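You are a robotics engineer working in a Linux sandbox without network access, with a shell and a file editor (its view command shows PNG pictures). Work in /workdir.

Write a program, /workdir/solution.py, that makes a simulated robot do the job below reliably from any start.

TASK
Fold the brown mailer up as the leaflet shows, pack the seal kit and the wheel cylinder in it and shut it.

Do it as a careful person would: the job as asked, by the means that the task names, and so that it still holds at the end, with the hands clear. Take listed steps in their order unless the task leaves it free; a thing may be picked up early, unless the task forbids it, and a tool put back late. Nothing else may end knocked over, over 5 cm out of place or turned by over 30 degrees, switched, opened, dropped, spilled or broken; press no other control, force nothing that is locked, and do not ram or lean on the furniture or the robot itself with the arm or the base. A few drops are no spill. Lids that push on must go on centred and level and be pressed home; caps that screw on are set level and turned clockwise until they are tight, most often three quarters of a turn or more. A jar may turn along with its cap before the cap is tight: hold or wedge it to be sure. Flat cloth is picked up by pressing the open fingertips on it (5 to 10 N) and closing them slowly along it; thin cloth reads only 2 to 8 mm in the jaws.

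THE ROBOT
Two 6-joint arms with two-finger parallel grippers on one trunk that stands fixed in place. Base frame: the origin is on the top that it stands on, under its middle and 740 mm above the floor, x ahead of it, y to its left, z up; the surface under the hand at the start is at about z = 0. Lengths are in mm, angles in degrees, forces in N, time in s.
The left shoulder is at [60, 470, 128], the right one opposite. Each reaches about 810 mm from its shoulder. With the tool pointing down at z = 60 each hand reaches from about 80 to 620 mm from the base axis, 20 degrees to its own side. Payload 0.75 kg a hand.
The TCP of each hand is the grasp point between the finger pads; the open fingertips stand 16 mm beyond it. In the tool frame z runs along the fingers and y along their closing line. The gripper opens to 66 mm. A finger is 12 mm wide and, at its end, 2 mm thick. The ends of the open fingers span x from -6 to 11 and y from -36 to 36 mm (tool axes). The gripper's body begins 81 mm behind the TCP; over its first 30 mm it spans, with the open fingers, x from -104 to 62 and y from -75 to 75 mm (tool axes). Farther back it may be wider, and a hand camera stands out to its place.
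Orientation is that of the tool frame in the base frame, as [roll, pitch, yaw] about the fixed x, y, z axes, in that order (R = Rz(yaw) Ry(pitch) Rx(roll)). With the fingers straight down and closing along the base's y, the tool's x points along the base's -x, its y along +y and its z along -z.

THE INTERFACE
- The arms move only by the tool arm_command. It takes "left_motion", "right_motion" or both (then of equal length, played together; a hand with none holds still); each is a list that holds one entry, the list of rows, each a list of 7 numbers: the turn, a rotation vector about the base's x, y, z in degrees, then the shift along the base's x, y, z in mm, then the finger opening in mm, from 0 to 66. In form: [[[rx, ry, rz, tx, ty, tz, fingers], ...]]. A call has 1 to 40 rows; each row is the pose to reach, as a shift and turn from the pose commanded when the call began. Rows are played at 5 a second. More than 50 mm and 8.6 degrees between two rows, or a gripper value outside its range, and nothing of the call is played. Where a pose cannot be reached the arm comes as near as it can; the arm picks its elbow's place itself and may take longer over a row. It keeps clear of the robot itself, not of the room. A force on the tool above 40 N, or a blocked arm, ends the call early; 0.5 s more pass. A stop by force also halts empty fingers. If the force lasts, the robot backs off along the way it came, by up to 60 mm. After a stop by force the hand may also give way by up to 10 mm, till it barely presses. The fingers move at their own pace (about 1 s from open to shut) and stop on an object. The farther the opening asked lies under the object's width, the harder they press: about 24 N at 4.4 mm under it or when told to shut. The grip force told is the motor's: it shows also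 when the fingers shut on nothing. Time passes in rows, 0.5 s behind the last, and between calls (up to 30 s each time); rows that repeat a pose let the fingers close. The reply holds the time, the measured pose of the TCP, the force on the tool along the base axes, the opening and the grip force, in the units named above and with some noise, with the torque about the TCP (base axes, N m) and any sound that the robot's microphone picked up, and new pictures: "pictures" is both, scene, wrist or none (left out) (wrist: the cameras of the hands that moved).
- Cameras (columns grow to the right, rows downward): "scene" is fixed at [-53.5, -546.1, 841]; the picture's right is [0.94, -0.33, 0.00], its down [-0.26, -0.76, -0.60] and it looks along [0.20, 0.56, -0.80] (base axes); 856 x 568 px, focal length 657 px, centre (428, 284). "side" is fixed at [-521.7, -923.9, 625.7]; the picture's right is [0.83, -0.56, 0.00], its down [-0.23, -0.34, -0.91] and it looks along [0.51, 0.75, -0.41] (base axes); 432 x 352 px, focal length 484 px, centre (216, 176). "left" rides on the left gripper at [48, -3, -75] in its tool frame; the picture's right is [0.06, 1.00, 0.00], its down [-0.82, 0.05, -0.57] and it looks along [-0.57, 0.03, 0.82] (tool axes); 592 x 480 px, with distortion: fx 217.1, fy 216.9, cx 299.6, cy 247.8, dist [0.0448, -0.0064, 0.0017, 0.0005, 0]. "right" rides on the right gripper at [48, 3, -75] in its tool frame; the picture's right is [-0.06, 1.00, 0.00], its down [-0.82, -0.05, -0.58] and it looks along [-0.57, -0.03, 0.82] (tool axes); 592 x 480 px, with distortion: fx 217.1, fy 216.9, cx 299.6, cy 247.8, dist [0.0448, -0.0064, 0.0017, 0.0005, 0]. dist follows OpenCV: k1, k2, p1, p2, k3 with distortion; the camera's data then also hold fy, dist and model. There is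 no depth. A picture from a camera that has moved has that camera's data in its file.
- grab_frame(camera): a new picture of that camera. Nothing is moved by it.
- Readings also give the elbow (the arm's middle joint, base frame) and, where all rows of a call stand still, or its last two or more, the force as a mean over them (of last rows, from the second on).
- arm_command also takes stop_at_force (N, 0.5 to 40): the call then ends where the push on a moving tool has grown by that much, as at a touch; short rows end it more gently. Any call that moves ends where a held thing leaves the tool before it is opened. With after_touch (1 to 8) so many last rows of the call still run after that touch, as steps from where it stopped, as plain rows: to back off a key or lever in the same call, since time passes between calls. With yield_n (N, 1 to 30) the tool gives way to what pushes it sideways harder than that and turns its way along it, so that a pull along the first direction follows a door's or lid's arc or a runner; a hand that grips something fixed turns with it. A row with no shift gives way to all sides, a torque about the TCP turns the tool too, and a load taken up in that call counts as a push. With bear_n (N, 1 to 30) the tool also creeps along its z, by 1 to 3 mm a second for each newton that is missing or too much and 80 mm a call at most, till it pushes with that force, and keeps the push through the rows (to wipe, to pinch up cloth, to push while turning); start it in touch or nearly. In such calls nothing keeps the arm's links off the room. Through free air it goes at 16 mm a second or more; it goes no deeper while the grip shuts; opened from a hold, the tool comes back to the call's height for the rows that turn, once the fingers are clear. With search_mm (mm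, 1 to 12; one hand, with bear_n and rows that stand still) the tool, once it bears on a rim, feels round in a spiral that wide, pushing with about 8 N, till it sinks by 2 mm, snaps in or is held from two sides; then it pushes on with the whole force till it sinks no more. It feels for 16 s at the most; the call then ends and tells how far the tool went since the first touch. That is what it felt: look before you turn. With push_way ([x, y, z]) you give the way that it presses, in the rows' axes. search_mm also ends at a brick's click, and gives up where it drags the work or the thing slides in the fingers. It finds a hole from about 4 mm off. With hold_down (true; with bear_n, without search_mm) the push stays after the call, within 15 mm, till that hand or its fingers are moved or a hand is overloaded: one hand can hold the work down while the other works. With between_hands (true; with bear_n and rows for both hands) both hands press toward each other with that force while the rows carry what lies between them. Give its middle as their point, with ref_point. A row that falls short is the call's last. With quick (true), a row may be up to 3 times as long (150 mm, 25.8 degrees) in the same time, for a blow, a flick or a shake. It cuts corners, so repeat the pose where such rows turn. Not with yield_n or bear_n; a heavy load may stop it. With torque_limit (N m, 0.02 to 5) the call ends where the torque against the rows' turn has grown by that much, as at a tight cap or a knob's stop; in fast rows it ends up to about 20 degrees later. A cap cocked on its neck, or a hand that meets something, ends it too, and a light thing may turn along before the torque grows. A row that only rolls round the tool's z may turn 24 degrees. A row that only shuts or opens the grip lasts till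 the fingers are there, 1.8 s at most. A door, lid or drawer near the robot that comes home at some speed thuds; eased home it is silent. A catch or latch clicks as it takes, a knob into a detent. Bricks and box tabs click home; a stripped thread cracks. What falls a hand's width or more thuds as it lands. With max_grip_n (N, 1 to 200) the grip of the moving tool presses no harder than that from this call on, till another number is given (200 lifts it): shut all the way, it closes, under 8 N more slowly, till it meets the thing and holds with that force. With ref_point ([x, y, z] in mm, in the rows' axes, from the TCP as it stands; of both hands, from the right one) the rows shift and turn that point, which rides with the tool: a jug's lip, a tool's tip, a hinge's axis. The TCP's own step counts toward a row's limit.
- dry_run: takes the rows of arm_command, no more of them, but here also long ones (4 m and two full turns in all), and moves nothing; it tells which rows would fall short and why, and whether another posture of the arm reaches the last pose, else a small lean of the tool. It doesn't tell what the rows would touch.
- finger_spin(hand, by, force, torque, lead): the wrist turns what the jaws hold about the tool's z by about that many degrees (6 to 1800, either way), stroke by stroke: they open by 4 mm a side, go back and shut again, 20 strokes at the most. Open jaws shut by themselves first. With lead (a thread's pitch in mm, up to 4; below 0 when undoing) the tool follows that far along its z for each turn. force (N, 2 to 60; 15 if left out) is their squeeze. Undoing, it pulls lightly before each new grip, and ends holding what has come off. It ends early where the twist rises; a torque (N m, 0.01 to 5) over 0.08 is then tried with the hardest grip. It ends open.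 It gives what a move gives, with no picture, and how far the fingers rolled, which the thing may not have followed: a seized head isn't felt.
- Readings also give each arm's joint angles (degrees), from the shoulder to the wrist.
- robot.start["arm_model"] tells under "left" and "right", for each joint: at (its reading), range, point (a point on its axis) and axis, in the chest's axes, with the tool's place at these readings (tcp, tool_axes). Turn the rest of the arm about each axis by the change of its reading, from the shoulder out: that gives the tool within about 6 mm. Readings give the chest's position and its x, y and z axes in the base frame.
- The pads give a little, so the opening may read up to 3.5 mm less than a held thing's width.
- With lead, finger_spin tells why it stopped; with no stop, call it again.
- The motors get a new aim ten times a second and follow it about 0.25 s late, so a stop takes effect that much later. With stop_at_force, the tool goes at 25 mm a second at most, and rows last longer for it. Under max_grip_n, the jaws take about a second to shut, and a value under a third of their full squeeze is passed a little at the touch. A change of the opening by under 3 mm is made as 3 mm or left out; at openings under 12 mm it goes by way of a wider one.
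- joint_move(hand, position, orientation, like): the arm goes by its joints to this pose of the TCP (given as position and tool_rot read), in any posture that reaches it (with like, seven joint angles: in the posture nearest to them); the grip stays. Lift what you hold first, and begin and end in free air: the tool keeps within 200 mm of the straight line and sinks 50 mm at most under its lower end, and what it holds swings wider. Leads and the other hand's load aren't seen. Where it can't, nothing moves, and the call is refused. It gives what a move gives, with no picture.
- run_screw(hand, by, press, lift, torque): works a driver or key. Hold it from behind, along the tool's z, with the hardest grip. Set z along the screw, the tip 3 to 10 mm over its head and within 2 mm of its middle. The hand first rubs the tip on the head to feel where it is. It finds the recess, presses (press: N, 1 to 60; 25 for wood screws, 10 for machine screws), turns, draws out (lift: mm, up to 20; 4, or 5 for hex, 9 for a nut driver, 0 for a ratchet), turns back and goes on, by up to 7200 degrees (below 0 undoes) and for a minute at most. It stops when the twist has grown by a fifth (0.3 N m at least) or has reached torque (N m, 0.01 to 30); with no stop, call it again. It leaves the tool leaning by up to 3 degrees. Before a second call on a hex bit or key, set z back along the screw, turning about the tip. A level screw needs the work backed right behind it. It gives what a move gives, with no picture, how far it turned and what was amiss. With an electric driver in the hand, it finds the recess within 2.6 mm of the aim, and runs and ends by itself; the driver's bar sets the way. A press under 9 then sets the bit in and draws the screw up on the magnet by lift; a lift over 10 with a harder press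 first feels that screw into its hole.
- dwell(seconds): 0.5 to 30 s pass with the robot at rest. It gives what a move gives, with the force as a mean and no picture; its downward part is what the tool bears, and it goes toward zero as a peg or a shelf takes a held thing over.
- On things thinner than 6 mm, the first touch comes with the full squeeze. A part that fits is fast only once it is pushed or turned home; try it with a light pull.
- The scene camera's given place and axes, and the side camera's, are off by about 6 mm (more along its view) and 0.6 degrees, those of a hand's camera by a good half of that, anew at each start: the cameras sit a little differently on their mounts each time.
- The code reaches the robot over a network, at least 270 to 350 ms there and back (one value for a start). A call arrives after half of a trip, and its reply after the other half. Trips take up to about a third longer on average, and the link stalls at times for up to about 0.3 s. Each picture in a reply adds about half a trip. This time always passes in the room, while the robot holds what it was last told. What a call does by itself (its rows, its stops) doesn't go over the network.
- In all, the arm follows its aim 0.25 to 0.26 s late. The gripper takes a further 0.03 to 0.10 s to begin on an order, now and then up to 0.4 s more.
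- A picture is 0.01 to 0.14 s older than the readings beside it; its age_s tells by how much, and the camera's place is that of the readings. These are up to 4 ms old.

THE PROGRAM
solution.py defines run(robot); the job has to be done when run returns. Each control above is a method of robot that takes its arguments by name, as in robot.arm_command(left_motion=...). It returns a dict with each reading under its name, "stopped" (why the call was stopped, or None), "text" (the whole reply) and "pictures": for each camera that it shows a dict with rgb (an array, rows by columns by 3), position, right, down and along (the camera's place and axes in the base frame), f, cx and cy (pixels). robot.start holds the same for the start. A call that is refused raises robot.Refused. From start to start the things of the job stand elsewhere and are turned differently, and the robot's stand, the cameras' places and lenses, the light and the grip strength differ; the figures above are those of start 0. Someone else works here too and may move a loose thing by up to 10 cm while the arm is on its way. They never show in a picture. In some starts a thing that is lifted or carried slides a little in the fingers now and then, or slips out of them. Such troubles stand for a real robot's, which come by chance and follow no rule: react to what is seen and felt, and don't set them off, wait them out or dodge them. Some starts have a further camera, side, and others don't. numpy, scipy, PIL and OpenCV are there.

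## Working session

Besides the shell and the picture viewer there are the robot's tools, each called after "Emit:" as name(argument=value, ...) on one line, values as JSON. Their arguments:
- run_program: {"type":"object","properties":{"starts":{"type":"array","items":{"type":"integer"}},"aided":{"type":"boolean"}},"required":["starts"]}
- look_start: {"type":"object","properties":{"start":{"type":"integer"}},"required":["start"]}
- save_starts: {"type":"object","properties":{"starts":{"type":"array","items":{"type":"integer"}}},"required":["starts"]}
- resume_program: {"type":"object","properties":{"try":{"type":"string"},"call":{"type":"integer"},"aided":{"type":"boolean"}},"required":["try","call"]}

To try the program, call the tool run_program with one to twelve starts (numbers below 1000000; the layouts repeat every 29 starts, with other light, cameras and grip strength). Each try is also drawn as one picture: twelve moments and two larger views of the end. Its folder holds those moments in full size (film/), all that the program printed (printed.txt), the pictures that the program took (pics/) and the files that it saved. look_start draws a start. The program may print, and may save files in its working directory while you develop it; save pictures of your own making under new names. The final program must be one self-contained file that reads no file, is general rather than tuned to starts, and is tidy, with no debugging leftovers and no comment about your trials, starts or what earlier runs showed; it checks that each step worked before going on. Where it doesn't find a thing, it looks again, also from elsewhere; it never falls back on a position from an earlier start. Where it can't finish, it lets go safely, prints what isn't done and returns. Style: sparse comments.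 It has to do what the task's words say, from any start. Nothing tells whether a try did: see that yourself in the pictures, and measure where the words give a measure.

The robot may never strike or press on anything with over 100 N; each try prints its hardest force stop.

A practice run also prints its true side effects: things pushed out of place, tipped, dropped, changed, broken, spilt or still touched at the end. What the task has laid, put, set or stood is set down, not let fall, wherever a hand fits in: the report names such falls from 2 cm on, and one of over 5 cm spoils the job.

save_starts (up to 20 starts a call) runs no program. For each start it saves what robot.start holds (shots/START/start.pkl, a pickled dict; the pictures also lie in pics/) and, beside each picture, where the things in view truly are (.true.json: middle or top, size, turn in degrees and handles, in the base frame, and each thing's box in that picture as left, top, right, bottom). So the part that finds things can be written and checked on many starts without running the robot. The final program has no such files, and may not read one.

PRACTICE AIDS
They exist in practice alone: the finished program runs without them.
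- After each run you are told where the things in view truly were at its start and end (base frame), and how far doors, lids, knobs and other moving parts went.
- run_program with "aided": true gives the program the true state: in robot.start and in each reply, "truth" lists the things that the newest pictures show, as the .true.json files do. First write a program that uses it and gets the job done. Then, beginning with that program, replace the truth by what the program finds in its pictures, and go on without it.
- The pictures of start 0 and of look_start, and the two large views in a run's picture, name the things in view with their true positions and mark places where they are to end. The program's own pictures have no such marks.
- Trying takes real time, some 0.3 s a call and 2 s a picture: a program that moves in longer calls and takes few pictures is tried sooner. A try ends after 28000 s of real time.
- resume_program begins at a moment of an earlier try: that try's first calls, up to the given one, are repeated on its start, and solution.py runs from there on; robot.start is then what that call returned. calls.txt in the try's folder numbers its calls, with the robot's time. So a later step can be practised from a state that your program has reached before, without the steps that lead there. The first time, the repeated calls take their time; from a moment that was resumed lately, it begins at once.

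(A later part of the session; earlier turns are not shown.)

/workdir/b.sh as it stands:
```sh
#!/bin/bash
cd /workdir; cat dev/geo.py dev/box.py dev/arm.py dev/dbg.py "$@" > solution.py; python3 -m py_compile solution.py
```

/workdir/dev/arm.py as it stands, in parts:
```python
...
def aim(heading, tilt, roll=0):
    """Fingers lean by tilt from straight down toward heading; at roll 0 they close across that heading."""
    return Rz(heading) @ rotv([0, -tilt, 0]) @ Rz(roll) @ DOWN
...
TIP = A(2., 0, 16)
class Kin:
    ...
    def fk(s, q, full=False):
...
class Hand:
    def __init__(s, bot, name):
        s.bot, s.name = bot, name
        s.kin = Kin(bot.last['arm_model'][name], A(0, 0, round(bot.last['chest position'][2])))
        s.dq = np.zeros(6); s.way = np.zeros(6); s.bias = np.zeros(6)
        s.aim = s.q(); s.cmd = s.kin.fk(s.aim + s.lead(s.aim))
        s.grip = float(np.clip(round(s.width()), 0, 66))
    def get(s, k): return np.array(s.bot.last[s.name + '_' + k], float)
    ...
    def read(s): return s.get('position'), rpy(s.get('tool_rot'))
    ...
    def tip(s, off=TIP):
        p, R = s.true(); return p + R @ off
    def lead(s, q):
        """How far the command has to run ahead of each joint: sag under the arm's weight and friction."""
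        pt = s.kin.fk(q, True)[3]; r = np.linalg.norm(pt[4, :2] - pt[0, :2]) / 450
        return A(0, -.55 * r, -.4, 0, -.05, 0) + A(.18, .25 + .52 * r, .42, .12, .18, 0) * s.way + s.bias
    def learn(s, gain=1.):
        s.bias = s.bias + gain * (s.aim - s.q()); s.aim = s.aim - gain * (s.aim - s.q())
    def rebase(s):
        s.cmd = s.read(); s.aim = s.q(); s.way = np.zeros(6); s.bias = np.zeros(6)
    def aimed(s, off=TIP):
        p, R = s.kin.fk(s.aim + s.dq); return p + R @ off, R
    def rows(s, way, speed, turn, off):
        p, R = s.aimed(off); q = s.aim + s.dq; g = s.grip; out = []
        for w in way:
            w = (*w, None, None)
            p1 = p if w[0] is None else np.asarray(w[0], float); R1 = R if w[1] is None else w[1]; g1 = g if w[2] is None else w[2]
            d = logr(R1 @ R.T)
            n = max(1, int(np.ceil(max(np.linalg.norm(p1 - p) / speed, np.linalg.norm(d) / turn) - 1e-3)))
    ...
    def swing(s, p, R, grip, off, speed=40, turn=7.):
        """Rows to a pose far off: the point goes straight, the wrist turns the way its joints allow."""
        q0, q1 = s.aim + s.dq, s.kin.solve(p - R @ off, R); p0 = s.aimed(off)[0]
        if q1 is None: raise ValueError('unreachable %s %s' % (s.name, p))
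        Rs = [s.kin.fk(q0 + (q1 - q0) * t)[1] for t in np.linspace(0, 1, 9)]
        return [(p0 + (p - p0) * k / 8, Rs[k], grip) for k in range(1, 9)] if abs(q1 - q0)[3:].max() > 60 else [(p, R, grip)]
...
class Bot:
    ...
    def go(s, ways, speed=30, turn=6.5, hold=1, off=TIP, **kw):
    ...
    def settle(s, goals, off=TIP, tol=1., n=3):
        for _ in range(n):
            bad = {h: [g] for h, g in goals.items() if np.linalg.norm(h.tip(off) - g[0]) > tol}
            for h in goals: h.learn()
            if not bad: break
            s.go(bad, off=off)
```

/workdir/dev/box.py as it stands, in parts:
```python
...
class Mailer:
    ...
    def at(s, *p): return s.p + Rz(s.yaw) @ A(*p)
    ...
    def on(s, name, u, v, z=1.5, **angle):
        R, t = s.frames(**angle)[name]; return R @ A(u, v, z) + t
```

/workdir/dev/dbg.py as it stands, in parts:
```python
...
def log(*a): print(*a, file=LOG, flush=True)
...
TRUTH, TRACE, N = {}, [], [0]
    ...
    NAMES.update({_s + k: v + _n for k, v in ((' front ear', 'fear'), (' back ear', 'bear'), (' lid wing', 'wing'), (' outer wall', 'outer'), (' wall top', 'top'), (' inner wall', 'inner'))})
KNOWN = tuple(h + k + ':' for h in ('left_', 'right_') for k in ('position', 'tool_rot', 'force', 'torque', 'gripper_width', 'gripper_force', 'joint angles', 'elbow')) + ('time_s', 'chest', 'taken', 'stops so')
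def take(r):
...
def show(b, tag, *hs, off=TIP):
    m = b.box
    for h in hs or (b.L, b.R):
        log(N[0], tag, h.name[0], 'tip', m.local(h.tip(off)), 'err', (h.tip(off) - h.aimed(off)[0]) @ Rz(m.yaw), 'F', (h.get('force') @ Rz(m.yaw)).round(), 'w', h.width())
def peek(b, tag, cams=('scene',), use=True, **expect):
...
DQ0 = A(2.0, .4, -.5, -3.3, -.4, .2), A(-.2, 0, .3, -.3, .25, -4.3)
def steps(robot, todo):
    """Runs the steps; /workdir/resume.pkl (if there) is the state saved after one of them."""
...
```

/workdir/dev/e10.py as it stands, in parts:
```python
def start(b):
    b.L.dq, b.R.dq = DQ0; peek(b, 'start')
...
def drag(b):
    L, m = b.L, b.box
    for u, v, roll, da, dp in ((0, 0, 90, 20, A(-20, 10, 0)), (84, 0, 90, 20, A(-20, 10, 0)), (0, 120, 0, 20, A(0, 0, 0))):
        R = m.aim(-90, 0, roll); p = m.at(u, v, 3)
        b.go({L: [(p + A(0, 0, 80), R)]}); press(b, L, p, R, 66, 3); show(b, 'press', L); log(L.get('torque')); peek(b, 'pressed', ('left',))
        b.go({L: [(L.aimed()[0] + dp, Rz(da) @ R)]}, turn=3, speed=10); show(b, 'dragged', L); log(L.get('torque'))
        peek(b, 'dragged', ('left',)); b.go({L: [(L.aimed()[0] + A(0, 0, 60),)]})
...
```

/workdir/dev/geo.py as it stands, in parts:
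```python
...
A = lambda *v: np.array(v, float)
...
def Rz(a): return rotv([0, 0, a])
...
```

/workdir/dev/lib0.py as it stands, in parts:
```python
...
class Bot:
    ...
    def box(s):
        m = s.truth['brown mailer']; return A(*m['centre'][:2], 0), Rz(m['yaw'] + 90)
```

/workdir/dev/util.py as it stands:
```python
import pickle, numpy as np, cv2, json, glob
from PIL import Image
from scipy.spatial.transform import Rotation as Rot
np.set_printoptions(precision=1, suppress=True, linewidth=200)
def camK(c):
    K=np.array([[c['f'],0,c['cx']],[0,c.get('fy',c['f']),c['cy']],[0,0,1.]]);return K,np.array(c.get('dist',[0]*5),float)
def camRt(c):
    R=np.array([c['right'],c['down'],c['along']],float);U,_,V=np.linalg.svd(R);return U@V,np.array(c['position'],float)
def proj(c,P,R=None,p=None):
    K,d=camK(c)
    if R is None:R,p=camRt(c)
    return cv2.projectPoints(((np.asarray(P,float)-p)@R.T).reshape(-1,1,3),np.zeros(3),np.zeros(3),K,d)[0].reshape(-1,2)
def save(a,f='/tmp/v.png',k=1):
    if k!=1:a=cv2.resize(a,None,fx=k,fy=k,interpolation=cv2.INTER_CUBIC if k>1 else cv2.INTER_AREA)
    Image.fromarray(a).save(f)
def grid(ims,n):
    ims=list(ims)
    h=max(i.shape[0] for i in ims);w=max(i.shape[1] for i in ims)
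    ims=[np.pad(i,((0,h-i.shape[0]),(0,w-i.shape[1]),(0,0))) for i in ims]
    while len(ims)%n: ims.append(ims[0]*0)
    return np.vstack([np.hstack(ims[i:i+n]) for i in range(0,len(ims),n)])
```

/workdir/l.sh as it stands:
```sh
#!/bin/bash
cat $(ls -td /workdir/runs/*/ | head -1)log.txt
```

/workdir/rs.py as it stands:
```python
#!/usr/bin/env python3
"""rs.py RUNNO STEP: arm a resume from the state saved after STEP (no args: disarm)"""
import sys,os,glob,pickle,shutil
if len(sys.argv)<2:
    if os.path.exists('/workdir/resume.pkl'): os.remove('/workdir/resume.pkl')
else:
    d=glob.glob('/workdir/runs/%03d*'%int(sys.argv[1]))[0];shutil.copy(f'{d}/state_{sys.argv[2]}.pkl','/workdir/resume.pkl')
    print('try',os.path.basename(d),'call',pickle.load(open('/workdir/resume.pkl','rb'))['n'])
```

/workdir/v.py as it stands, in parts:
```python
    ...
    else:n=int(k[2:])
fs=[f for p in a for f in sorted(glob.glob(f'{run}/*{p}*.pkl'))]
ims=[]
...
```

```bash
cd /workdir
sed -i "s/('time_s', 'chest', 'taken', 'stops so')/('time_s', 'chest', 'taken', 'stops so', 'left joints allow', 'right joints allow')/" dev/dbg.py
python3 - <<'E'
import pickle,glob,numpy as np
exec(open('dev/geo.py').read());exec(open('dev/box.py').read());exec(open('dev/arm.py').read())
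np.set_printoptions(precision=2,suppress=True,linewidth=200)
st=pickle.load(open('shots/0/start.pkl','rb'))
for h in('left','right'):
    k=Kin(st['arm_model'][h],A(0,0,128));D=[]
    for f in sorted(glob.glob('runs/01[0135]*/trace.pkl')):
        for t in pickle.load(open(f,'rb')):
            if t['h']==h and not t['stop'] and t['z']>8 and np.abs(t['qc']-t['q']).max()<3:
                pt=k.fk(t['q'],True)[3];p=k.fk(t['q'])[0];r=np.linalg.norm(pt[4,:2]-pt[0,:2])/450;re=np.linalg.norm(pt[4,:2]-pt[2,:2])/300
                D.append((t['qc']-t['q'],t['way'],r,re,t['q']-t['q0']))
    print(h,len(D))
    for j in range(6):
        X=np.array([[1,d[2],d[1][j],d[1][j]*d[2]] for d in D]);y=np.array([d[0][j] for d in D]);m=np.abs(X[:,2])>.9
        c=np.linalg.lstsq(X[m],y[m],rcond=None)[0];print(j,c,'rms',np.std(y[m]-X[m]@c).round(3),m.sum())
    if h=='right':
        for d in D[::2]:print(d[0][:3],d[1][:3],round(d[2],2),d[4][:3])
E
```

```text
left 41
0 [ 0.15 -0.47  0.32 -0.22] rms 0.186 37
1 [ 1.53 -2.2   0.46  0.67] rms 0.209 38
2 [ 0.07 -0.64  0.21  0.13] rms 0.182 40
3 [-1.88  2.32  0.67 -0.7 ] rms 0.275 33
4 [-1.79  2.06  0.11  0.1 ] rms 0.179 39
5 [ 1.88 -2.42  0.22  0.05] rms 0.48 40
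right 47
0 [ 0.46 -0.44 -0.1   0.35] rms 0.219 44
1 [ 0.3  -0.76  0.3   0.89] rms 0.422 45
2 [-0.94  0.26  0.44  0.1 ] rms 0.231 46
3 [ 0.75 -0.72  0.23 -0.14] rms 0.506 46
4 [ 0.11 -0.17 -0.36  0.6 ] rms 0.288 42
5 [-0.59  0.6   0.88 -0.75] rms 0.467 45
[ 0.18  0.46 -0.17] [1. 1. 1.] 0.79 [16.48 -2.21 33.28]
[-0.1   0.38 -1.11] [ 0.18  1.   -1.  ] 0.85 [-0.    0.41 -0.86]
[-0.22  0.91 -0.4 ] [-0.59  1.    1.  ] 0.84 [-0.06  0.34  0.37]
[ 0.4  -1.85 -0.63] [-1. -1.  1.] 0.82 [-2.68 -2.74  4.54]
[-0.06 -1.48 -0.26] [-1. -1.  1.] 0.76 [-2.04 -1.72  2.85]
[-0.2   0.5  -0.34] [-1.  1.  1.] 0.71 [-0.73  6.07  3.19]
[-0.26 -1.89 -0.23] [-1. -1.  1.] 0.77 [-7.37 -4.39 11.47]
[ 0.2  -1.98 -1.25] [ 1. -1. -1.] 0.9 [ 12.61   6.7  -19.22]
[ 0.05  0.12 -1.26] [ 1.  1. -1.] 1.12 [23.83 24.51 -5.23]
[ 0.15 -1.43  0.03] [ 1.   -0.64  1.  ] 1.12 [ 0.37  0.01 -0.03]
[-0.02  0.52 -0.72] [1. 1. 1.] 0.82 [ 3.14  7.7  -2.26]
[ 0.08  0.41 -0.67] [1.   1.   0.44] 0.83 [ 0.28  0.13 -0.05]
[ 0.64  0.72 -1.56] [ 1.  1. -1.] 0.85 [ 0.68  1.1  -2.03]
[-0.44 -1.43  0.08] [-1. -1.  1.] 0.71 [-3.29 -2.39  4.03]
[ 0.54 -0.53 -0.24] [-1. -1.  1.] 0.68 [-11.7  -10.48  15.59]
[ 0.59  0.86 -0.92] [ 1.  1. -1.] 0.81 [ 13.76   9.18 -15.82]
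[ 0.17 -0.54  0.05] [-1. -1.  1.] 0.69 [-12.08  -7.62  19.95]
[ 0.56  0.77 -1.  ] [ 1.  1. -1.] 0.94 [  5.64   0.9  -16.5 ]
[ 0.08  1.03 -1.  ] [ 1.  1. -1.] 0.86 [ 10.77  11.76 -16.59]
[ 0.07 -0.72 -0.25] [-1. -1.  1.] 0.72 [-14.22 -18.68  42.36]
[ 0.29  0.88 -1.3 ] [ 1.  1. -1.] 1.15 [  8.84  14.25 -42.02]
[ 0.2   1.27 -1.1 ] [ 1.  1. -1.] 0.86 [  7.07  11.63 -13.06]
[ 0.08 -1.06 -0.05] [-1. -1.  1.] 0.75 [-17.37 -33.93  66.71]
[-0.49 -0.9   0.46] [-1. -1.  1.] 1.09 [ -1.78 -17.18  30.48]
```

```bash
cd /workdir; python3 - <<'E'
s=open('dev/arm.py').read()
s=s.replace("s.dq = np.zeros(6); s.way = np.zeros(6); s.bias = np.zeros(6)\n","""s.dq = np.zeros(6); s.way = np.zeros(6); s.bias = np.zeros(6)
        s.drag = A(.22, 1., .45, .12, .18, .05); s.doubt = np.array([np.diag([.1, (.35 * f) ** 2]) for f in s.drag]); s.learnt = s.q()
""")
a=s.index("    def lead(");b=s.index("    def aimed(")
s=s[:a]+'''    def lead(s, q):
        """How far the command has to run ahead of each joint: sag under the arm's weight and friction."""
        r = s.stretch(q)
        return A(0, -.55 * r, -.45, 0, -.05, 0) + s.drag * s.way * A(1, .35 + .75 * r, 1, 1, 1, 1) + s.bias
    def stretch(s, q):
        pt = s.kin.fk(q, True)[3]; return np.linalg.norm(pt[4, :2] - pt[0, :2]) / 450
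    def learn(s):
        """Takes what the joints still lack, at rest in free air, into the estimates of sag and friction."""
        q = s.q(); miss = s.aim - q; moved = np.abs(q - s.learnt).max()
        for j, w in enumerate(s.way * A(1, .35 + .75 * s.stretch(q), 1, 1, 1, 1)):
            P = s.doubt[j] + np.diag([.02 + min(moved, 40) * .002, .0005]); H = A(1, w); K = P @ H / (H @ P @ H)
            s.bias[j] += K[0] * miss[j]; s.drag[j] = np.clip(s.drag[j] + K[1] * miss[j], 0, 2); s.doubt[j] = P - np.outer(K, H @ P)
        s.aim = s.learnt = q
    def rebase(s):
        s.cmd = s.read(); s.aim = s.q(); s.way = np.zeros(6); s.bias = np.zeros(6)
'''+s[b:]
open('dev/arm.py','w').write(s)
E
cat > dev/job.py <<'E'
UP = A(0, 0, 1)
def pad(R, width):
    """The tip of the lower finger."""
    a, c = TIP + A(0, width / 2, 0), TIP - A(0, width / 2, 0)
    return a if (R @ a)[2] < (R @ c)[2] else c
def press(b, goals, depth=5., off=TIP):
    b.go({h: [(p + 24 * UP, R), (p + 12 * UP,)] for h, (p, R) in goals.items()}, off=off, speed=12, hold=0)
    b.go({h: [(p + 8 * UP,)] for h, (p, R) in goals.items()}, off=off, speed=2)
    b.settle({h: (p + 5 * UP, R) for h, (p, R) in goals.items()}, off=off, tol=.8, n=2)
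    b.go({h: [(p - depth * UP,)] for h, (p, R) in goals.items()}, off=off, speed=4)
def rise(b, hands, by=70):
    b.go({h: [(h.aimed()[0] + 12 * UP,), (h.aimed()[0] + by * UP,)] for h in hands}, hold=0)
def start(b):
    b.L.dq, b.R.dq = DQ0; peek(b, 'start')
def shift(b, x, y, yaw, spots):
    m, L, R = b.box, b.L, b.R
    Rs = {L: aim(-70, 20, 0), R: aim(80, 35, -70)}; spot = dict(zip((L, R), spots))
    b.go({h: h.swing(m.at(*spot[h], 70), Rs[h], 0, TIP) for h in Rs})
    press(b, {h: (m.at(*spot[h], 3), Rs[h]) for h in Rs}); show(b, 'pressed'); peek(b, 'pressed')
    n = int(max(abs(yaw - m.yaw) / 3, np.linalg.norm(A(x, y, 0) - m.p) / 10)) + 1
    b.go({h: [(m.p + (A(x, y, 0) - m.p) * k / n + Rz(m.yaw + (yaw - m.yaw) * k / n) @ A(*spot[h], -2),) for k in range(1, n + 1)] for h in Rs}); show(b, 'moved')
    rise(b, Rs); peek(b, 'shifted', pose=(x, y, yaw))
def turn1(b): shift(b, 120, 135, 55, ((0, 120), (0, -120)))
def lift_tuck(b):
    m, L, R = b.box, b.L, b.R
    Rr = m.aim(15, 38, -90); Rl = m.aim(180, 22, 90); off = pad(Rl, 66)
    b.go({R: R.swing(m.at(-20, 0, 70), Rr, 0, TIP), L: [(L.aimed(off)[0] + 50 * UP,)] + L.swing(m.at(282, 0, 90), Rl, 66, off)}, off={L: off, R: TIP})
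    press(b, {R: (m.at(-20, 0, 3), Rr)}); show(b, 'held', R); peek(b, 'held', ('left',))
    press(b, {L: (m.at(281, 0, 0), Rl)}, 3, off); show(b, 'touch', L, off=off); z = L.tip(off)[2]
    b.go({L: [(m.at(268, 0, z - 2.5),)]}, off=off, speed=3); show(b, 'push', L, off=off); peek(b, 'push', ('left',), use=False)
    arc = lambda a: m.at(216 + 52 * np.cos(np.radians(a)), 0, z + 58 * np.sin(np.radians(a)))
    b.go({L: [(arc(a),) for a in range(0, 45, 3)]}, off=off); show(b, 'arc', L, off=off); peek(b, 'arc', ('left',), use=False)
    b.go({L: [(arc(42) + m.way(14, 0, 0),), (m.at(290, 0, 35),)]}, off=off, speed=8); peek(b, 'let', ('left',), tuck=17)
def pull_lid(b):
    m, L, R = b.box, b.L, b.R
    Rl = m.aim(180, 45, 90); off = pad(Rl, 50)
    b.go({L: [(m.at(290, 0, 14), Rl, 50)]}, off=off); b.settle({L: (m.at(285, 0, 5), Rl)}, off=off)
    b.go({L: [(m.at(258, 0, 4),)]}, off=off, speed=6); show(b, 'under', L, off=off); peek(b, 'under', ('left',), use=False)
    def grip(back, lid, tuck):
        return m.on('tuck', 258, 0, back=back, lid=lid, tuck=tuck), m.aim(180, 90 - back - lid - tuck, 90)
    O = A(2, 0, 0)
    b.go({L: [(*grip(3, 5, 37), 8)]}, off=O, speed=4); b.go({L: [(None, None, 0)]}, hold=5); show(b, 'gripped', L, off=O); peek(b, 'gripped', ('left', 'scene'), back=3, lid=5, tuck=37)
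    for way in (((20, 18, 20), (40, 24, 8)), ((60, 25, 0), (80, 25, -5)), ((80, 25, -25),), ((80, 25, -45),), ((60, 25, -10), (42, 12, 0))):
        pts = [A(m.angle['back'], m.angle['lid'], m.angle['tuck'])] if not hasattr(b, 'pts') else [b.pts]
        pts += [A(*w) for w in way]; b.pts = pts[-1]
        b.go({L: [grip(*(p + (q - p) * k / 5)) for p, q in zip(pts, pts[1:]) for k in range(1, 6)]}, off=O); show(b, 'pull', off=O)
        peek(b, 'pull%d_%d' % (way[-1][0], way[-1][2]), ('scene',), use=False, **dict(zip(('back', 'lid', 'tuck'), way[-1])))
    b.go({L: [(None, None, 40)]}, hold=4); p, Rl = L.aimed()
    b.go({L: [(p - Rl[:, 2] * 50,)]}); peek(b, 'free')
def run(robot): steps(robot, [(f.__name__, f) for f in (start, turn1, lift_tuck, pull_lid)])
E
./rs.py; ./b.sh dev/job.py; ./mock.py 0 draw 90,170 20 under pull80_-5
```

```text
start 
pressed rroom:9(rail/board) lbox:-0(finger/outerL) rbox:-1(finger/outerR)
shifted rroom:8(rail/board)
held hh:22(block/rail) rfix:-4(rail/polefoot) rbox:2(finger/front)
push lbox:2(finger/tuck) rbox:2(finger/front)
arc rbox:2(finger/front)
let rbox:2(finger/front)
under lbox:5(finger/tuck) rbox:2(finger/front)
gripped lbox:-5(finger/tuck) rbox:2(finger/front)
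pull40_8 lbox:-2(finger/tuck) rbox:2(finger/front)
pull80_-5 lbox:-1(finger/tuck) rbox:2(finger/front)
pull80_-25 lbox:-2(finger/tuck) rbox:2(finger/front)
pull80_-45 lbox:-3(finger/tuck) rbox:2(finger/front)
pull42_0 lbox:-4(finger/tuck) rbox:2(finger/front)
free rbox:2(finger/front)
mock ok
left [ -8. -34.  70. -21.  21. -66.] [104.  19. 160.  51. 102.  56.] maxstep [ 8.  7. 12.  5.  7.  8.]
right [ 44.   5.  84. -39.  11.  43.] [ 90.  34. 110.  17.  85. 148.] maxstep [3. 4. 3. 4. 4. 9.]
```

```bash
cd /workdir; sed -i 's/Rr = m.aim(15, 38, -90)/Rr = m.aim(32, 33, -100)/' dev/job.py; ./b.sh dev/job.py; ./mock.py 0 draw 90,170 20 under pull80_-5 | grep -E 'held|FAIL|ok|right'
```

```text
held hh:14(block/rail) rfix:17(rail/polefoot) rbox:5(finger/front)
mock ok
right [44.  5. 83. -3. 11. 43.] [ 86.  34. 110.  17.  85. 106.] maxstep [3. 4. 3. 3. 4. 9.]
```

View /tmp/v.png

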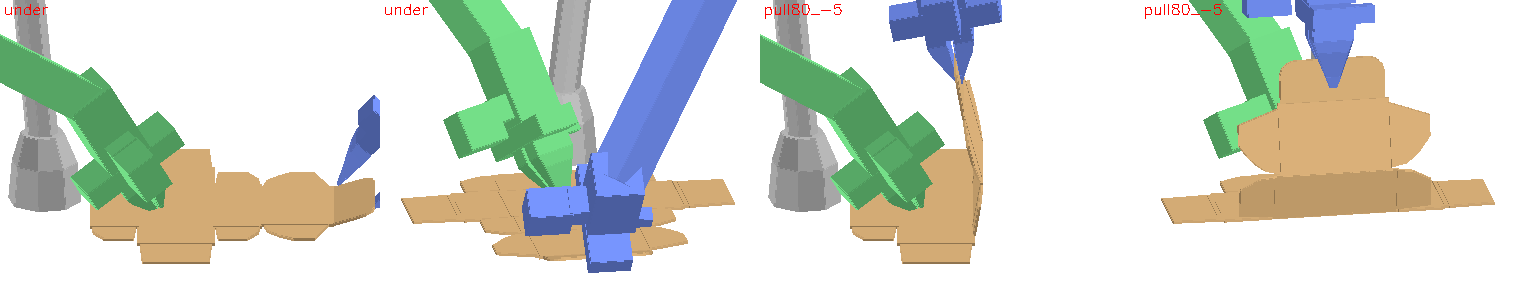

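Emit:
run_program(starts=[0], aided=true)

```text
start 0: the program ran to its end; ended at 79 s after 50 calls; force stops 2, the hardest at 48 N; side effects: parcel is still touched; picture: runs/016_start0/film.png
truly, at the start (base frame, mm): brown mailer middle [159.0, 145.0, 2.0], turned -79.0 degrees; seal kit middle [77.0, -302.0, 20.0], turned 164.0 degrees; brown mailer inside top [163.0, 146.0, 3.0], turned -79.0 degrees; wheel cylinder middle [104.0, -210.0, 25.0], turned 164.0 degrees; brown mailer right lid wing middle [341.0, 77.0, 2.0], turned to 0.0 degrees (shut 90.0, open 0.0); brown mailer right back ear middle [260.0, 55.0, 2.0], turned to 0.0 degrees (shut 90.0, open 0.0); brown mailer lid middle [322.0, 176.0, 2.0], turned to -0.0 degrees (shut 90.0, open 0.0); brown mailer tuck flap middle [399.0, 191.0, 2.0], turned to -0.0 degrees (shut 90.0, open 0.0); brown mailer back wall middle [241.0, 161.0, 2.0], turned to -0.0 degrees (shut 90.0, open 0.0); blue shorts middle [345.0, -374.0, 33.0], its own corners (two of the hem, then the upper outer ends) [[337.0, -426.0, 1.0], [454.0, -421.0, 1.0], [468.0, -313.0, 3.0], [319.0, -286.0, 3.0]], the middle of its top edge [424.0, -358.0, 1.0], 18% lying open; box leaflet middle [577.0, 127.0, 133.0], turned -96.0 degrees; brown mailer right outer wall middle [182.0, 26.0, 2.0], turned to -0.0 degrees (shut 90.0, open 0.0); brown mailer right wall top middle [188.0, -9.0, 2.0], turned to -0.0 degrees (shut 90.0, open 0.0); brown mailer right inner wall middle [195.0, -43.0, 2.0], turned to -0.0 degrees (shut 90.0, open 0.0); brown mailer left lid wing middle [303.0, 275.0, 2.0], turned to 0.0 degrees (shut 90.0, open 0.0); brown mailer left back ear middle [220.0, 266.0, 2.0], turned to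 0.0 degrees (shut 90.0, open 0.0)
truly, at the end (base frame, mm): brown mailer middle [129.0, 136.0, 2.0], turned -76.0 degrees; seal kit middle [77.0, -302.0, 20.0], turned 164.0 degrees; brown mailer inside top [132.0, 137.0, 3.0], turned -76.0 degrees; wheel cylinder middle [104.0, -210.0, 25.0], turned 164.0 degrees; brown mailer front wall middle [47.0, 116.0, 2.0], turned to 0.3 degrees (shut 90.0, open 0.0); brown mailer back wall middle [210.0, 156.0, 2.0], turned to 0.0 degrees (shut 90.0, open 0.0); brown mailer right outer wall middle [158.0, 19.0, 2.0], turned to 0.4 degrees (shut 90.0, open 0.0); brown mailer right front ear middle [74.0, 12.0, 2.0], turned to 0.0 degrees (shut 90.0, open 0.0); brown mailer left outer wall middle [99.0, 254.0, 2.0], turned to 0.1 degrees (shut 90.0, open 0.0); brown mailer right back ear middle [235.0, 52.0, 2.0], turned to 0.3 degrees (shut 90.0, open 0.0); brown mailer left front ear middle [23.0, 221.0, 2.0], turned to 0.2 degrees (shut 90.0, open 0.0); brown mailer left back ear middle [183.0, 261.0, 2.0], turned to 0.1 degrees (shut 90.0, open 0.0); brown mailer right wall top middle [166.0, -16.0, 2.0], turned to 0.1 degrees (shut 90.0, open 0.0); brown mailer left wall top middle [91.0, 288.0, 2.0], turned to -0.0 degrees (shut 90.0, open 0.0); brown mailer lid middle [290.0, 176.0, 2.0], turned to -0.0 degrees (shut 90.0, open 0.0); brown mailer right inner wall middle [175.0, -50.0, 2.0], turned to 0.0 degrees (shut 90.0, open 0.0)
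truly, parts that move: brown mailer right lid wing turns from 90 (shut) to 0 (open) degrees: 0 at the start, 0 to 0.1 on the way, 0.1 at the end; brown mailer right back ear turns from 90 (shut) to 0 (open) degrees: 0 at the start, 0 to 0.3 on the way, 0.3 at the end; brown mailer lid turns from 90 (shut) to 0 (open) degrees: -0 at the start, -0.2 to 6.1 on the way, -0 at the end; brown mailer tuck flap turns from 90 (shut) to 0 (open) degrees: -0 at the start, -0 to 3 on the way, 0.6 at the end; brown mailer back wall turns from 90 (shut) to 0 (open) degrees: -0 at the start, -0 to 3 on the way, 0 at the end; brown mailer right outer wall turns from 90 (shut) to 0 (open) degrees: -0 at the start, -0 to 0.8 on the way, 0.4 at the end; brown mailer right wall top turns from 90 (shut) to 0 (open) degrees: -0 at the start, -0 to 0.1 on the way, 0.1 at the end; brown mailer right inner wall turns from 90 (shut) to 0 (open) degrees: -0 at the start, -0 to -0 on the way, 0 at the end
```

```bash
cd /workdir; ./l.sh; ./v.py w=300 n=5 push arc let under gripped pull free
```

```text
== start
1 start t 0.0 ([159.0, 145.0, 2.0], 11.0, 0) 
== turn1
7 >> stopped in row 4 (left hand): the force on the tool passed its limit at 48 N (the readings are from after the stop); the commanded pose is now the measured one
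7 pressed l tip [ -0.2 117.7   6.6] err [0. 0. 0.] F [-2.  4.  1.] w 0.3
7 pressed r tip [   0.9 -118.5    5.8] err [0. 0. 0.] F [-2. -3. -2.] w 0.0
8 pressed t 12.1 ([159.0, 144.0, 2.0], 11.0, 0) 
9 >> stopped in row 4 (left hand): the force on the tool passed its limit at 40 N (the readings are from after the stop); the commanded pose is now the measured one
9 moved l tip [-11.7 111.1   6.9] err [0. 0. 0.] F [-2. -7. -1.] w 0.5
9 moved r tip [  10.1 -115.5    5.8] err [0. 0. 0.] F [ 7.  9. -2.] w 0.0
11 shifted t 15.7 ([154.0, 136.0, 2.0], 13.0, 0) 
== lift_tuck
17 held r tip [-18.8   2.2   5.9] err [1.2 2.2 7.9] F [-2.  3. 10.] w 0.0
18 held t 27.9 ([154.0, 138.0, 2.0], 13.0, 0) 
23 touch l tip [280.4  -0.4   0.5] err [-0.6 -0.4  3.5] F [ 5. -1. 12.] w 65.1
24 push l tip [273.3   1.    0.6] err [5.3 1.  2.7] F [ 18. -10.  -2.] w 65.9
25 push t 38.0 ([154.0, 139.0, 2.0], 13.0, 0) 
26 arc l tip [254.5  -0.1  37.9] err [-0.1 -0.2 -1.4] F [ 12. -11.  -4.] w 65.9
27 arc t 42.6 ([153.0, 139.0, 2.0], 13.0, 0) 
29 let t 45.1 ([153.0, 139.0, 2.0], 13.0, 0) 
== pull_lid
32 under l tip [266.6   5.2   1.6] err [ 8.6  5.2 -2.4] F [ 25. -11.  -4.] w 51.6
33 under t 50.8 ([148.0, 139.0, 2.0], 14.0, 0) 
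35 >> left_mean force: [9.1, -2.64, -3.74]
35 >> right_mean force: [-4.18, -2.51, 9.46]
35 gripped l tip [243.4   1.7  49.3] err [-1.2  1.7  1. ] F [ 3. -3. -4.] w 0.0
37 gripped t 55.6 ([128.0, 136.0, 2.0], 14.0, 0) 
38 pull l tip [158.5   2.1 170. ] err [ 0.6  2.1 -2.6] F [ 10. -13.   3.] w 0.0
38 pull r tip [-8.3 -5.6 19.1] err [-6.1  4.8  7.7] F [-5. -0.  9.] w 0.0
39 pull40_8 t 61.5 ([128.0, 136.0, 2.0], 14.0, 0) 
40 pull l tip [ 33.1   2.1 200.6] err [ 3.4  2.1 -2.4] F [ 1. -1.  3.] w 0.0
40 pull r tip [-8.1 -5.2 19.2] err [-5.9  5.2  7.8] F [-6.  0. 10.] w 0.0
41 pull80_-5 t 65.0 ([128.0, 136.0, 2.0], 14.0, 0) 
42 pull l tip [ 45.5   2.9 199.9] err [ 1.2  2.9 -3. ] F [-3. 11. -6.] w 0.0
42 pull r tip [-8.  -5.2 19.1] err [-5.8  5.3  7.7] F [-4. -1. 10.] w 0.0
43 pull80_-25 t 67.6 ([128.0, 136.0, 2.0], 14.0, 0) 
44 pull l tip [ 58.4   3.2 194.5] err [ 0.4  3.2 -3.5] F [-6.  9. -4.] w 0.0
44 pull r tip [-7.9 -5.2 19.1] err [-5.7  5.2  7.7] F [-4. -1.  9.] w 0.0
45 pull80_-45 t 70.1 ([128.0, 136.0, 2.0], 14.0, 0) 
46 pull l tip [182.3   2.8 156.9] err [-0.7  2.8 -2.5] F [-10.  11.  -3.] w 0.0
46 pull r tip [-7.7 -5.2 19.1] err [-5.5  5.2  7.7] F [-5.  0. 10.] w 0.0
47 pull42_0 t 73.7 ([128.0, 136.0, 2.0], 14.0, 0) 
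48 >> left_mean force: [-10.35, 6.38, -1.84]
48 >> right_mean force: [-3.64, -1.34, 9.51]
50 free t 78.2 ([129.0, 136.0, 2.0], 14.0, 0) Traceback (most recent call last):
  File "/workdir/./v.py", line 17, in <module>
    r,last=pickle.load(open(f,'rb'))
    ^^^^^^
ValueError: too many values to unpack (expected 2)
```

```bash
cd /workdir; sed -i "s#f'{run}/\*{p}\*.pkl'#f'{run}/[0-9]*{p}*.pkl'#" v.py
python3 - <<'E'
import pickle,glob,numpy as np
exec(open('dev/geo.py').read());exec(open('dev/box.py').read());exec(open('dev/arm.py').read())
np.set_printoptions(precision=2,suppress=True,linewidth=200)
st=pickle.load(open('shots/0/start.pkl','rb'))
for h in('left','right'):
    k=Kin(st['arm_model'][h],A(0,0,128));D=[]
    for f in sorted(glob.glob('runs/01[01356]*/trace.pkl')):
        stop=0
        for t in pickle.load(open(f,'rb')):
            stop|=bool(t['stop'])
            if t['h']==h and not t['stop']:
                p,R,J,pt=k.fk(t['q'],True);r=np.linalg.norm(pt[4,:2]-pt[0,:2])/450
                tau=np.degrees(J[:3]).T@t['F']/1000+J[3:].T@t['M']
                D.append((t['qc']-t['q'],tau,r))
    print(h,len(D))
    for j in range(6):
        X=np.array([[1,d[2],d[0][j]] for d in D]);y=np.array([d[1][j] for d in D])
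        s=least_squares(lambda c:X@c-y,np.zeros(3),loss='soft_l1',f_scale=.1);print(j,s.x,'mad',np.median(np.abs(s.fun)).round(3),'range',X[:,2].min().round(1),X[:,2].max().round(1),y.min().round(1),y.max().round(1))
E
```

```text
left 81
0 [ 0.11 -0.34 -1.44] mad 0.668 range -0.6 1.7 -5.5 2.2
1 [ 0.93 -2.09 -0.87] mad 1.179 range -2.8 3.1 -7.0 2.8
2 [-4.33  3.9  -5.68] mad 1.208 range -1.1 1.4 -6.0 4.5
3 [-0.18  0.03 -0.17] mad 0.203 range -2.1 1.2 -1.0 0.6
4 [-0.2   0.23 -0.09] mad 1.504 range -1.9 0.8 -4.8 3.3
5 [ 0.03 -0.04 -0.02] mad 0.035 range -0.9 2.3 -0.3 0.2
right 61
0 [-2.    2.11  0.33] mad 0.588 range -1.0 0.7 -2.7 2.1
1 [ 1.34 -1.73 -1.17] mad 1.467 range -2.0 1.5 -6.9 5.2
2 [-7.63  5.91 -4.61] mad 0.904 range -1.6 0.6 -4.9 7.7
3 [ 1.79 -1.97 -0.01] mad 0.192 range -0.8 1.5 -1.3 0.9
4 [-5.31  6.2   1.02] mad 1.215 range -1.8 0.9 -3.2 5.1
5 [-0.02  0.02  0.  ] mad 0.044 range -1.7 0.9 -0.1 0.2
```

```bash
cd /workdir; python3 - <<'E'
s=open('dev/job.py').read()
a=s.index("def press(");b=s.index("def rise(")
s=s[:a]+'''def sole(R, width=0):
    """The lowest point of the fingertips."""
    C = np.array([(x, y, 16.) for x in (-6, 11) for y in (-width / 2 - 2, width / 2 + 2)]); z = C @ R[2]
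    w = np.exp((z.min() - z) / .5); p = w @ C / w.sum()
    return p + R[2] * (z.min() - p @ R[2])
def give(h):
    """How far the arm yields upward, in mm per N."""
    return .1 + .75 * (np.linalg.norm((h.tip() - h.kin.point[0])[:2]) / 600) ** 2
def press(b, goals, force=12., off=TIP):
    """Sets the tips down on given points and presses on them. Returns the height at which each came to rest."""
    drop = {h: (R @ (off - sole(R, h.grip)))[2] for h, (p, R) in goals.items()}
    at = lambda h, z: goals[h][0] + (z + drop[h]) * UP
    b.go({h: [(at(h, 26), goals[h][1]), (at(h, 14),)] for h in goals}, off=off, speed=14, hold=0)
    b.go({h: [(at(h, 9),)] for h in goals}, off=off, speed=2.5)
    b.settle({h: (at(h, 6), goals[h][1]) for h in goals}, off=off, tol=1, n=2)
    F0 = {h: h.get('force') for h in goals}
    b.go({h: [(at(h, -1.5 - 4 * give(h)),)] for h in goals}, off=off, speed=4)
    z = {h: h.tip(off)[2] - drop[h] for h in goals}
    for h in goals: log('  press', h.name[0], 'z %.1f give %.2f pen %.1f' % (z[h], give(h), (h.tip(off) - h.aimed(off)[0])[2]), 'dF', h.get('force') - F0[h])
    b.go({h: [(at(h, z[h] - goals[h][0][2] - force * give(h)),)] for h in goals}, off=off, speed=4)
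    for h in goals: log('  press', h.name[0], 'z %.1f pen %.1f' % (h.tip(off)[2] - drop[h], (h.tip(off) - h.aimed(off)[0])[2]), 'dF', h.get('force') - F0[h])
    return {h: z[h] + drop[h] for h in goals}
'''+s[b:]
s=s.replace("""    b.go({h: [(m.p + (A(x, y, 0) - m.p) * k / n + Rz(m.yaw + (yaw - m.yaw) * k / n) @ A(*spot[h], -2),) for k in range(1, n + 1)] for h in Rs}); show(b, 'moved')""",
"""    b.go({h: [(m.p + (A(x, y, 0) - m.p) * k / n + Rz(m.yaw + (yaw - m.yaw) * k / n) @ A(*spot[h], h.aimed()[0][2]),) for k in range(1, n + 1)] for h in Rs}); show(b, 'moved')""")
s=s.replace("press(b, {h: (m.at(*spot[h], 3), Rs[h]) for h in Rs});","press(b, {h: (m.at(*spot[h], 3), Rs[h]) for h in Rs}, 8);")
a=s.index("    press(b, {L: (m.at(281");b=s.index("def pull_lid")
s=s[:a]+'''    for over in (10, 14):
        z = press(b, {L: (m.at(281, 0, 0), Rl)}, 5, off)[L]; show(b, 'touch', L, off=off)
        b.go({L: [(m.at(274 - over, 0, L.aimed(off)[0][2]),)]}, off=off, speed=3); show(b, 'push', L, off=off); show(b, 'push', R); peek(b, 'push', ('left',), use=False)
        arc = lambda a: m.at(216 + (58 - over + a * .1) * np.cos(np.radians(a)), 0, z + 58 * np.sin(np.radians(a)))
        for a0, a1 in ((0, 8), (8, 42)):
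            b.go({L: [(arc(a),) for a in range(a0, a1 + 1, 2)]}, off=off); show(b, 'arc', L, off=off); peek(b, 'arc', ('left',), use=False)
        b.go({L: [(arc(42) + m.way(18, 0, 0),), (m.at(290, 0, 35),)]}, off=off, speed=8); peek(b, 'let', ('left',), tuck=17)
        if m.angle['tuck'] > 6: break
'''+s[b:]
open('dev/job.py','w').write(s)
E
sed -i "s/'left joints allow', /'left_mean', 'right_mean', 'left joints allow', /" dev/dbg.py; ./b.sh dev/job.py; ./mock.py 0 | tail -3
```

```text
mock ok
left [ -8. -34.  70. -22.  20. -66.] [104.  19. 160.  51. 101.  57.] maxstep [ 8.  7. 12.  5.  7.  8.]
right [44.  5. 83. -3. 10. 43.] [ 86.  36. 111.  19.  85. 106.] maxstep [3. 4. 3. 3. 4. 9.]
```

Emit:
run_program(starts=[0], aided=true)

```text
start 0: the program ran to its end; ended at 107 s after 67 calls; force stops 1, the hardest at 42 N; side effects: parcel is still touched; picture: runs/017_start0/film.png
truly, at the start (base frame, mm): brown mailer middle [159.0, 145.0, 2.0], turned -79.0 degrees; seal kit middle [77.0, -302.0, 20.0], turned 164.0 degrees; brown mailer inside top [163.0, 146.0, 3.0], turned -79.0 degrees; wheel cylinder middle [104.0, -210.0, 25.0], turned 164.0 degrees; brown mailer right lid wing middle [341.0, 77.0, 2.0], turned to 0.0 degrees (shut 90.0, open 0.0); brown mailer right back ear middle [260.0, 55.0, 2.0], turned to 0.0 degrees (shut 90.0, open 0.0); brown mailer lid middle [322.0, 176.0, 2.0], turned to -0.0 degrees (shut 90.0, open 0.0); brown mailer tuck flap middle [399.0, 191.0, 2.0], turned to -0.0 degrees (shut 90.0, open 0.0); brown mailer back wall middle [241.0, 161.0, 2.0], turned to -0.0 degrees (shut 90.0, open 0.0); blue shorts middle [345.0, -374.0, 33.0], its own corners (two of the hem, then the upper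 outer ends) [[337.0, -426.0, 1.0], [454.0, -421.0, 1.0], [468.0, -313.0, 3.0], [319.0, -286.0, 3.0]], the middle of its top edge [424.0, -358.0, 1.0], 18% lying open; box leaflet middle [577.0, 127.0, 133.0], turned -96.0 degrees; brown mailer right outer wall middle [182.0, 26.0, 2.0], turned to -0.0 degrees (shut 90.0, open 0.0); brown mailer right wall top middle [188.0, -9.0, 2.0], turned to -0.0 degrees (shut 90.0, open 0.0); brown mailer right inner wall middle [195.0, -43.0, 2.0], turned to -0.0 degrees (shut 90.0, open 0.0); brown mailer left lid wing middle [303.0, 275.0, 2.0], turned to 0.0 degrees (shut 90.0, open 0.0); brown mailer left back ear middle [220.0, 266.0, 2.0], turned to 0.0 degrees (shut 90.0, open 0.0)
truly, at the end (base frame, mm): brown mailer middle [132.0, 149.0, 2.0], turned -50.0 degrees; seal kit middle [77.0, -302.0, 20.0], turned 164.0 degrees; brown mailer inside top [135.0, 152.0, 3.0], turned -50.0 degrees; wheel cylinder middle [104.0, -210.0, 25.0], turned 164.0 degrees; brown mailer front wall middle [68.0, 95.0, 2.0], turned to 0.1 degrees (shut 90.0, open 0.0); brown mailer back wall middle [196.0, 203.0, 2.0], turned to -0.0 degrees (shut 90.0, open 0.0); brown mailer right front ear middle [138.0, 14.0, 2.0], turned to 0.1 degrees (shut 90.0, open 0.0); brown mailer right outer wall middle [210.0, 57.0, 2.0], turned to -0.0 degrees (shut 90.0, open 0.0); brown mailer left front ear middle [-1.0, 178.0, 2.0], turned to 0.1 degrees (shut 90.0, open 0.0); brown mailer left outer wall middle [53.0, 242.0, 2.0], turned to 0.3 degrees (shut 90.0, open 0.0); brown mailer right back ear middle [264.0, 120.0, 2.0], turned to 0.1 degrees (shut 90.0, open 0.0); brown mailer right wall top middle [233.0, 29.0, 2.0], turned to 0.1 degrees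 (shut 90.0, open 0.0); brown mailer left back ear middle [125.0, 285.0, 2.0], turned to 0.2 degrees (shut 90.0, open 0.0); brown mailer left wall top middle [30.0, 269.0, 2.0], turned to 0.4 degrees (shut 90.0, open 0.0); brown mailer right inner wall middle [255.0, 3.0, 2.0], turned to -0.0 degrees (shut 90.0, open 0.0); brown mailer lid middle [259.0, 257.0, 2.0], turned to 0.0 degrees (shut 90.0, open 0.0)
truly, parts that move: brown mailer right lid wing turns from 90 (shut) to 0 (open) degrees: 0 at the start, 0 to 0.1 on the way, 0.1 at the end; brown mailer right back ear turns from 90 (shut) to 0 (open) degrees: 0 at the start, 0 to 0.1 on the way, 0.1 at the end; brown mailer lid turns from 90 (shut) to 0 (open) degrees: -0 at the start, -0.4 to 9.1 on the way, 0 at the end; brown mailer tuck flap turns from 90 (shut) to 0 (open) degrees: -0 at the start, -0 to 6 on the way, 0.3 at the end; brown mailer back wall turns from 90 (shut) to 0 (open) degrees: -0 at the start, -0 to 3.4 on the way, -0 at the end; brown mailer right outer wall turns from 90 (shut) to 0 (open) degrees: -0 at the start, -0 to -0 on the way, -0 at the end; brown mailer right wall top turns from 90 (shut) to 0 (open) degrees: -0 at the start, -0 to 0.1 on the way, 0.1 at the end; brown mailer right inner wall turns from 90 (shut) to 0 (open) degrees: -0 at the start, -0 to -0 on the way, -0 at the end
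```

```bash
cd /workdir; ./l.sh; ./v.py w=300 n=5 push arc let under gripped pull free
```

```text
== start
1 start t 0.0 ([159.0, 145.0, 2.0], 11.0, 0) 
== turn1
  press l z 2.9 give 0.20 pen 2.2 dF [-4.6 17.9 27.8]
  press r z 2.9 give 0.65 pen 4.0 dF [-2.8 -6.5 13.3]
  press l z 3.1 pen 1.9 dF [-4.6  3.1 -0.4]
  press r z 2.8 pen 5.1 dF [-2.5 -8.4 14.6]
8 pressed l tip [  1.7 120.5   6.2] err [1.7 0.5 1.9] F [-3. -3. -1.] w 0.0
8 pressed r tip [   1.1 -117.8    5.6] err [1.1 2.2 5.1] F [-0. -3. 10.] w 0.0
9 pressed t 13.2 ([159.0, 145.0, 2.0], 11.0, 0) 
10 moved l tip [-124.4   79.6    7.3] err [-0.8 -4.4  3. ] F [10. 11. 13.] w 0.0
10 moved r tip [ 45.7 -88.    5.7] err [2.5 0.7 5.2] F [ -8. -14.   7.] w 0.0
12 shifted t 19.2 ([136.0, 148.0, 2.0], 42.0, 0) 
== lift_tuck
  press r z 3.9 give 0.87 pen 5.9 dF [-0.2  0.2  5.7]
  press r z 3.9 pen 10.5 dF [-0.6  4.1  7.5]
18 held r tip [-17.2   1.5   5.7] err [ 2.8  1.5 10.5] F [ 3.  3. 12.] w 0.0
19 held t 32.1 ([136.0, 150.0, 2.0], 42.0, 0) 
  press l z -0.1 give 0.29 pen 2.5 dF [-3.5  2.5 20.5]
  press l z -0.1 pen 1.5 dF [ 3.7 -0.7  2.2]
25 touch l tip [280.6  -1.2   0.7] err [-0.4 -1.2  1.5] F [ 4. -5. -4.] w 65.6
26 push l tip [273.6  -1.3   2.5] err [ 9.6 -1.4  3.4] F [18. -9. -5.] w 65.9
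26 push r tip [-19.    0.7   5.6] err [ 2.3  2.2 10.4] F [-1. -2. 12.] w 0.0
27 push t 43.6 ([135.0, 150.0, 2.0], 42.0, 0) 
28 arc l tip [272.9  -2.5  11.4] err [ 8.6 -2.5  2.7] F [ 7.  1. -8.] w 65.9
29 arc t 46.2 ([135.0, 150.0, 2.0], 41.0, 0) lid=2
30 arc l tip [257.   -5.5  43.5] err [ 2.2 -5.5  4.1] F [ 4. -6. -7.] w 65.9
31 arc t 51.4 ([135.0, 150.0, 2.0], 41.0, 0) 
33 let t 54.1 ([135.0, 150.0, 2.0], 41.0, 0) 
  press l z -0.3 give 0.30 pen 2.4 dF [-0.8  1.1  6. ]
  press l z -0.2 pen 1.5 dF [  0.6  -0.3 -10.5]
38 touch l tip [281.8  -0.6   0.5] err [ 0.8 -0.6  1.5] F [ 1. -2. -5.] w 65.6
39 push l tip [271.7  -0.3   1.2] err [11.7 -0.4  2.2] F [18. -8. -5.] w 65.9
39 push r tip [-19.7   1.5   5.5] err [ 0.9  4.  10.3] F [-5. -3. 12.] w 0.0
40 push t 63.9 ([133.0, 150.0, 2.0], 41.0, 0) 
41 arc l tip [270.8  -2.3  11.6] err [10.4 -2.3  3.1] F [10.  1. -9.] w 65.9
42 arc t 66.5 ([132.0, 149.0, 2.0], 40.0, 0) lid=2
43 arc l tip [265.2  -3.3  44.7] err [13.4 -3.3  5.4] F [14. -0. -6.] w 65.9
44 arc t 71.6 ([132.0, 149.0, 2.0], 40.0, 0) back=3 lid=9 tuck=6
46 let t 74.3 ([131.0, 149.0, 2.0], 40.0, 0) 
== pull_lid
49 under l tip [257.6   0.3   6. ] err [-0.4  0.3  2. ] F [ 9. -7. -5.] w 49.7
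50 under t 79.9 ([131.0, 149.0, 2.0], 40.0, 0) 
52 gripped l tip [243.5   0.5  50.7] err [-1.2  0.5  2.4] F [ 5. -5. -5.] w 0.0
54 gripped t 84.7 ([132.0, 149.0, 2.0], 40.0, 0) 
55 >> stopped in row 7 (left hand): the force on the tool passed its limit at 42 N (the readings are from after the stop); the commanded pose is now the measured one
55 pull l tip [255.8  -2.1  49.3] err [0. 0. 0.] F [ 9. -6.  3.] w 0.0
55 pull r tip [-25.1  -4.5  18.8] err [-0.2  4.4 10.2] F [1. 1. 2.] w 0.0
56 pull40_8 t 87.9 ([132.0, 149.0, 2.0], 40.0, 0) 
57 pull l tip [ 28.   -2.  205.1] err [-1.7 -2.   2.1] F [ 6. 10. -5.] w 0.0
57 pull r tip [-25.   -4.5  19.2] err [-0.1  4.5 10.6] F [ 2. -0.  0.] w 0.0
58 pull80_-5 t 93.1 ([132.0, 149.0, 2.0], 40.0, 0) 
59 pull l tip [ 45.1  -2.6 205.6] err [ 0.8 -2.6  2.7] F [ -3. -13.   4.] w 0.0
59 pull r tip [-25.   -4.5  19.2] err [-0.1  4.5 10.6] F [0. 1. 0.] w 0.0
60 pull80_-25 t 95.6 ([132.0, 149.0, 2.0], 40.0, 0) 
61 pull l tip [ 59.1  -1.2 198.9] err [ 1.1 -1.2  0.9] F [-1. -1.  5.] w 0.0
61 pull r tip [-25.   -4.5  19.2] err [-0.2  4.5 10.6] F [0. 1. 1.] w 0.0
62 pull80_-45 t 98.2 ([132.0, 149.0, 2.0], 40.0, 0) 
63 pull l tip [184.2  -1.8 160.5] err [ 1.2 -1.8  1. ] F [-2.  1.  2.] w 0.0
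63 pull r tip [-24.9  -4.2  19.4] err [-0.1  4.7 10.8] F [ 1.  1. -0.] w 0.0
64 pull42_0 t 101.8 ([132.0, 149.0, 2.0], 40.0, 0) 
67 free t 106.0 ([132.0, 149.0, 2.0], 40.0, 0) 
```

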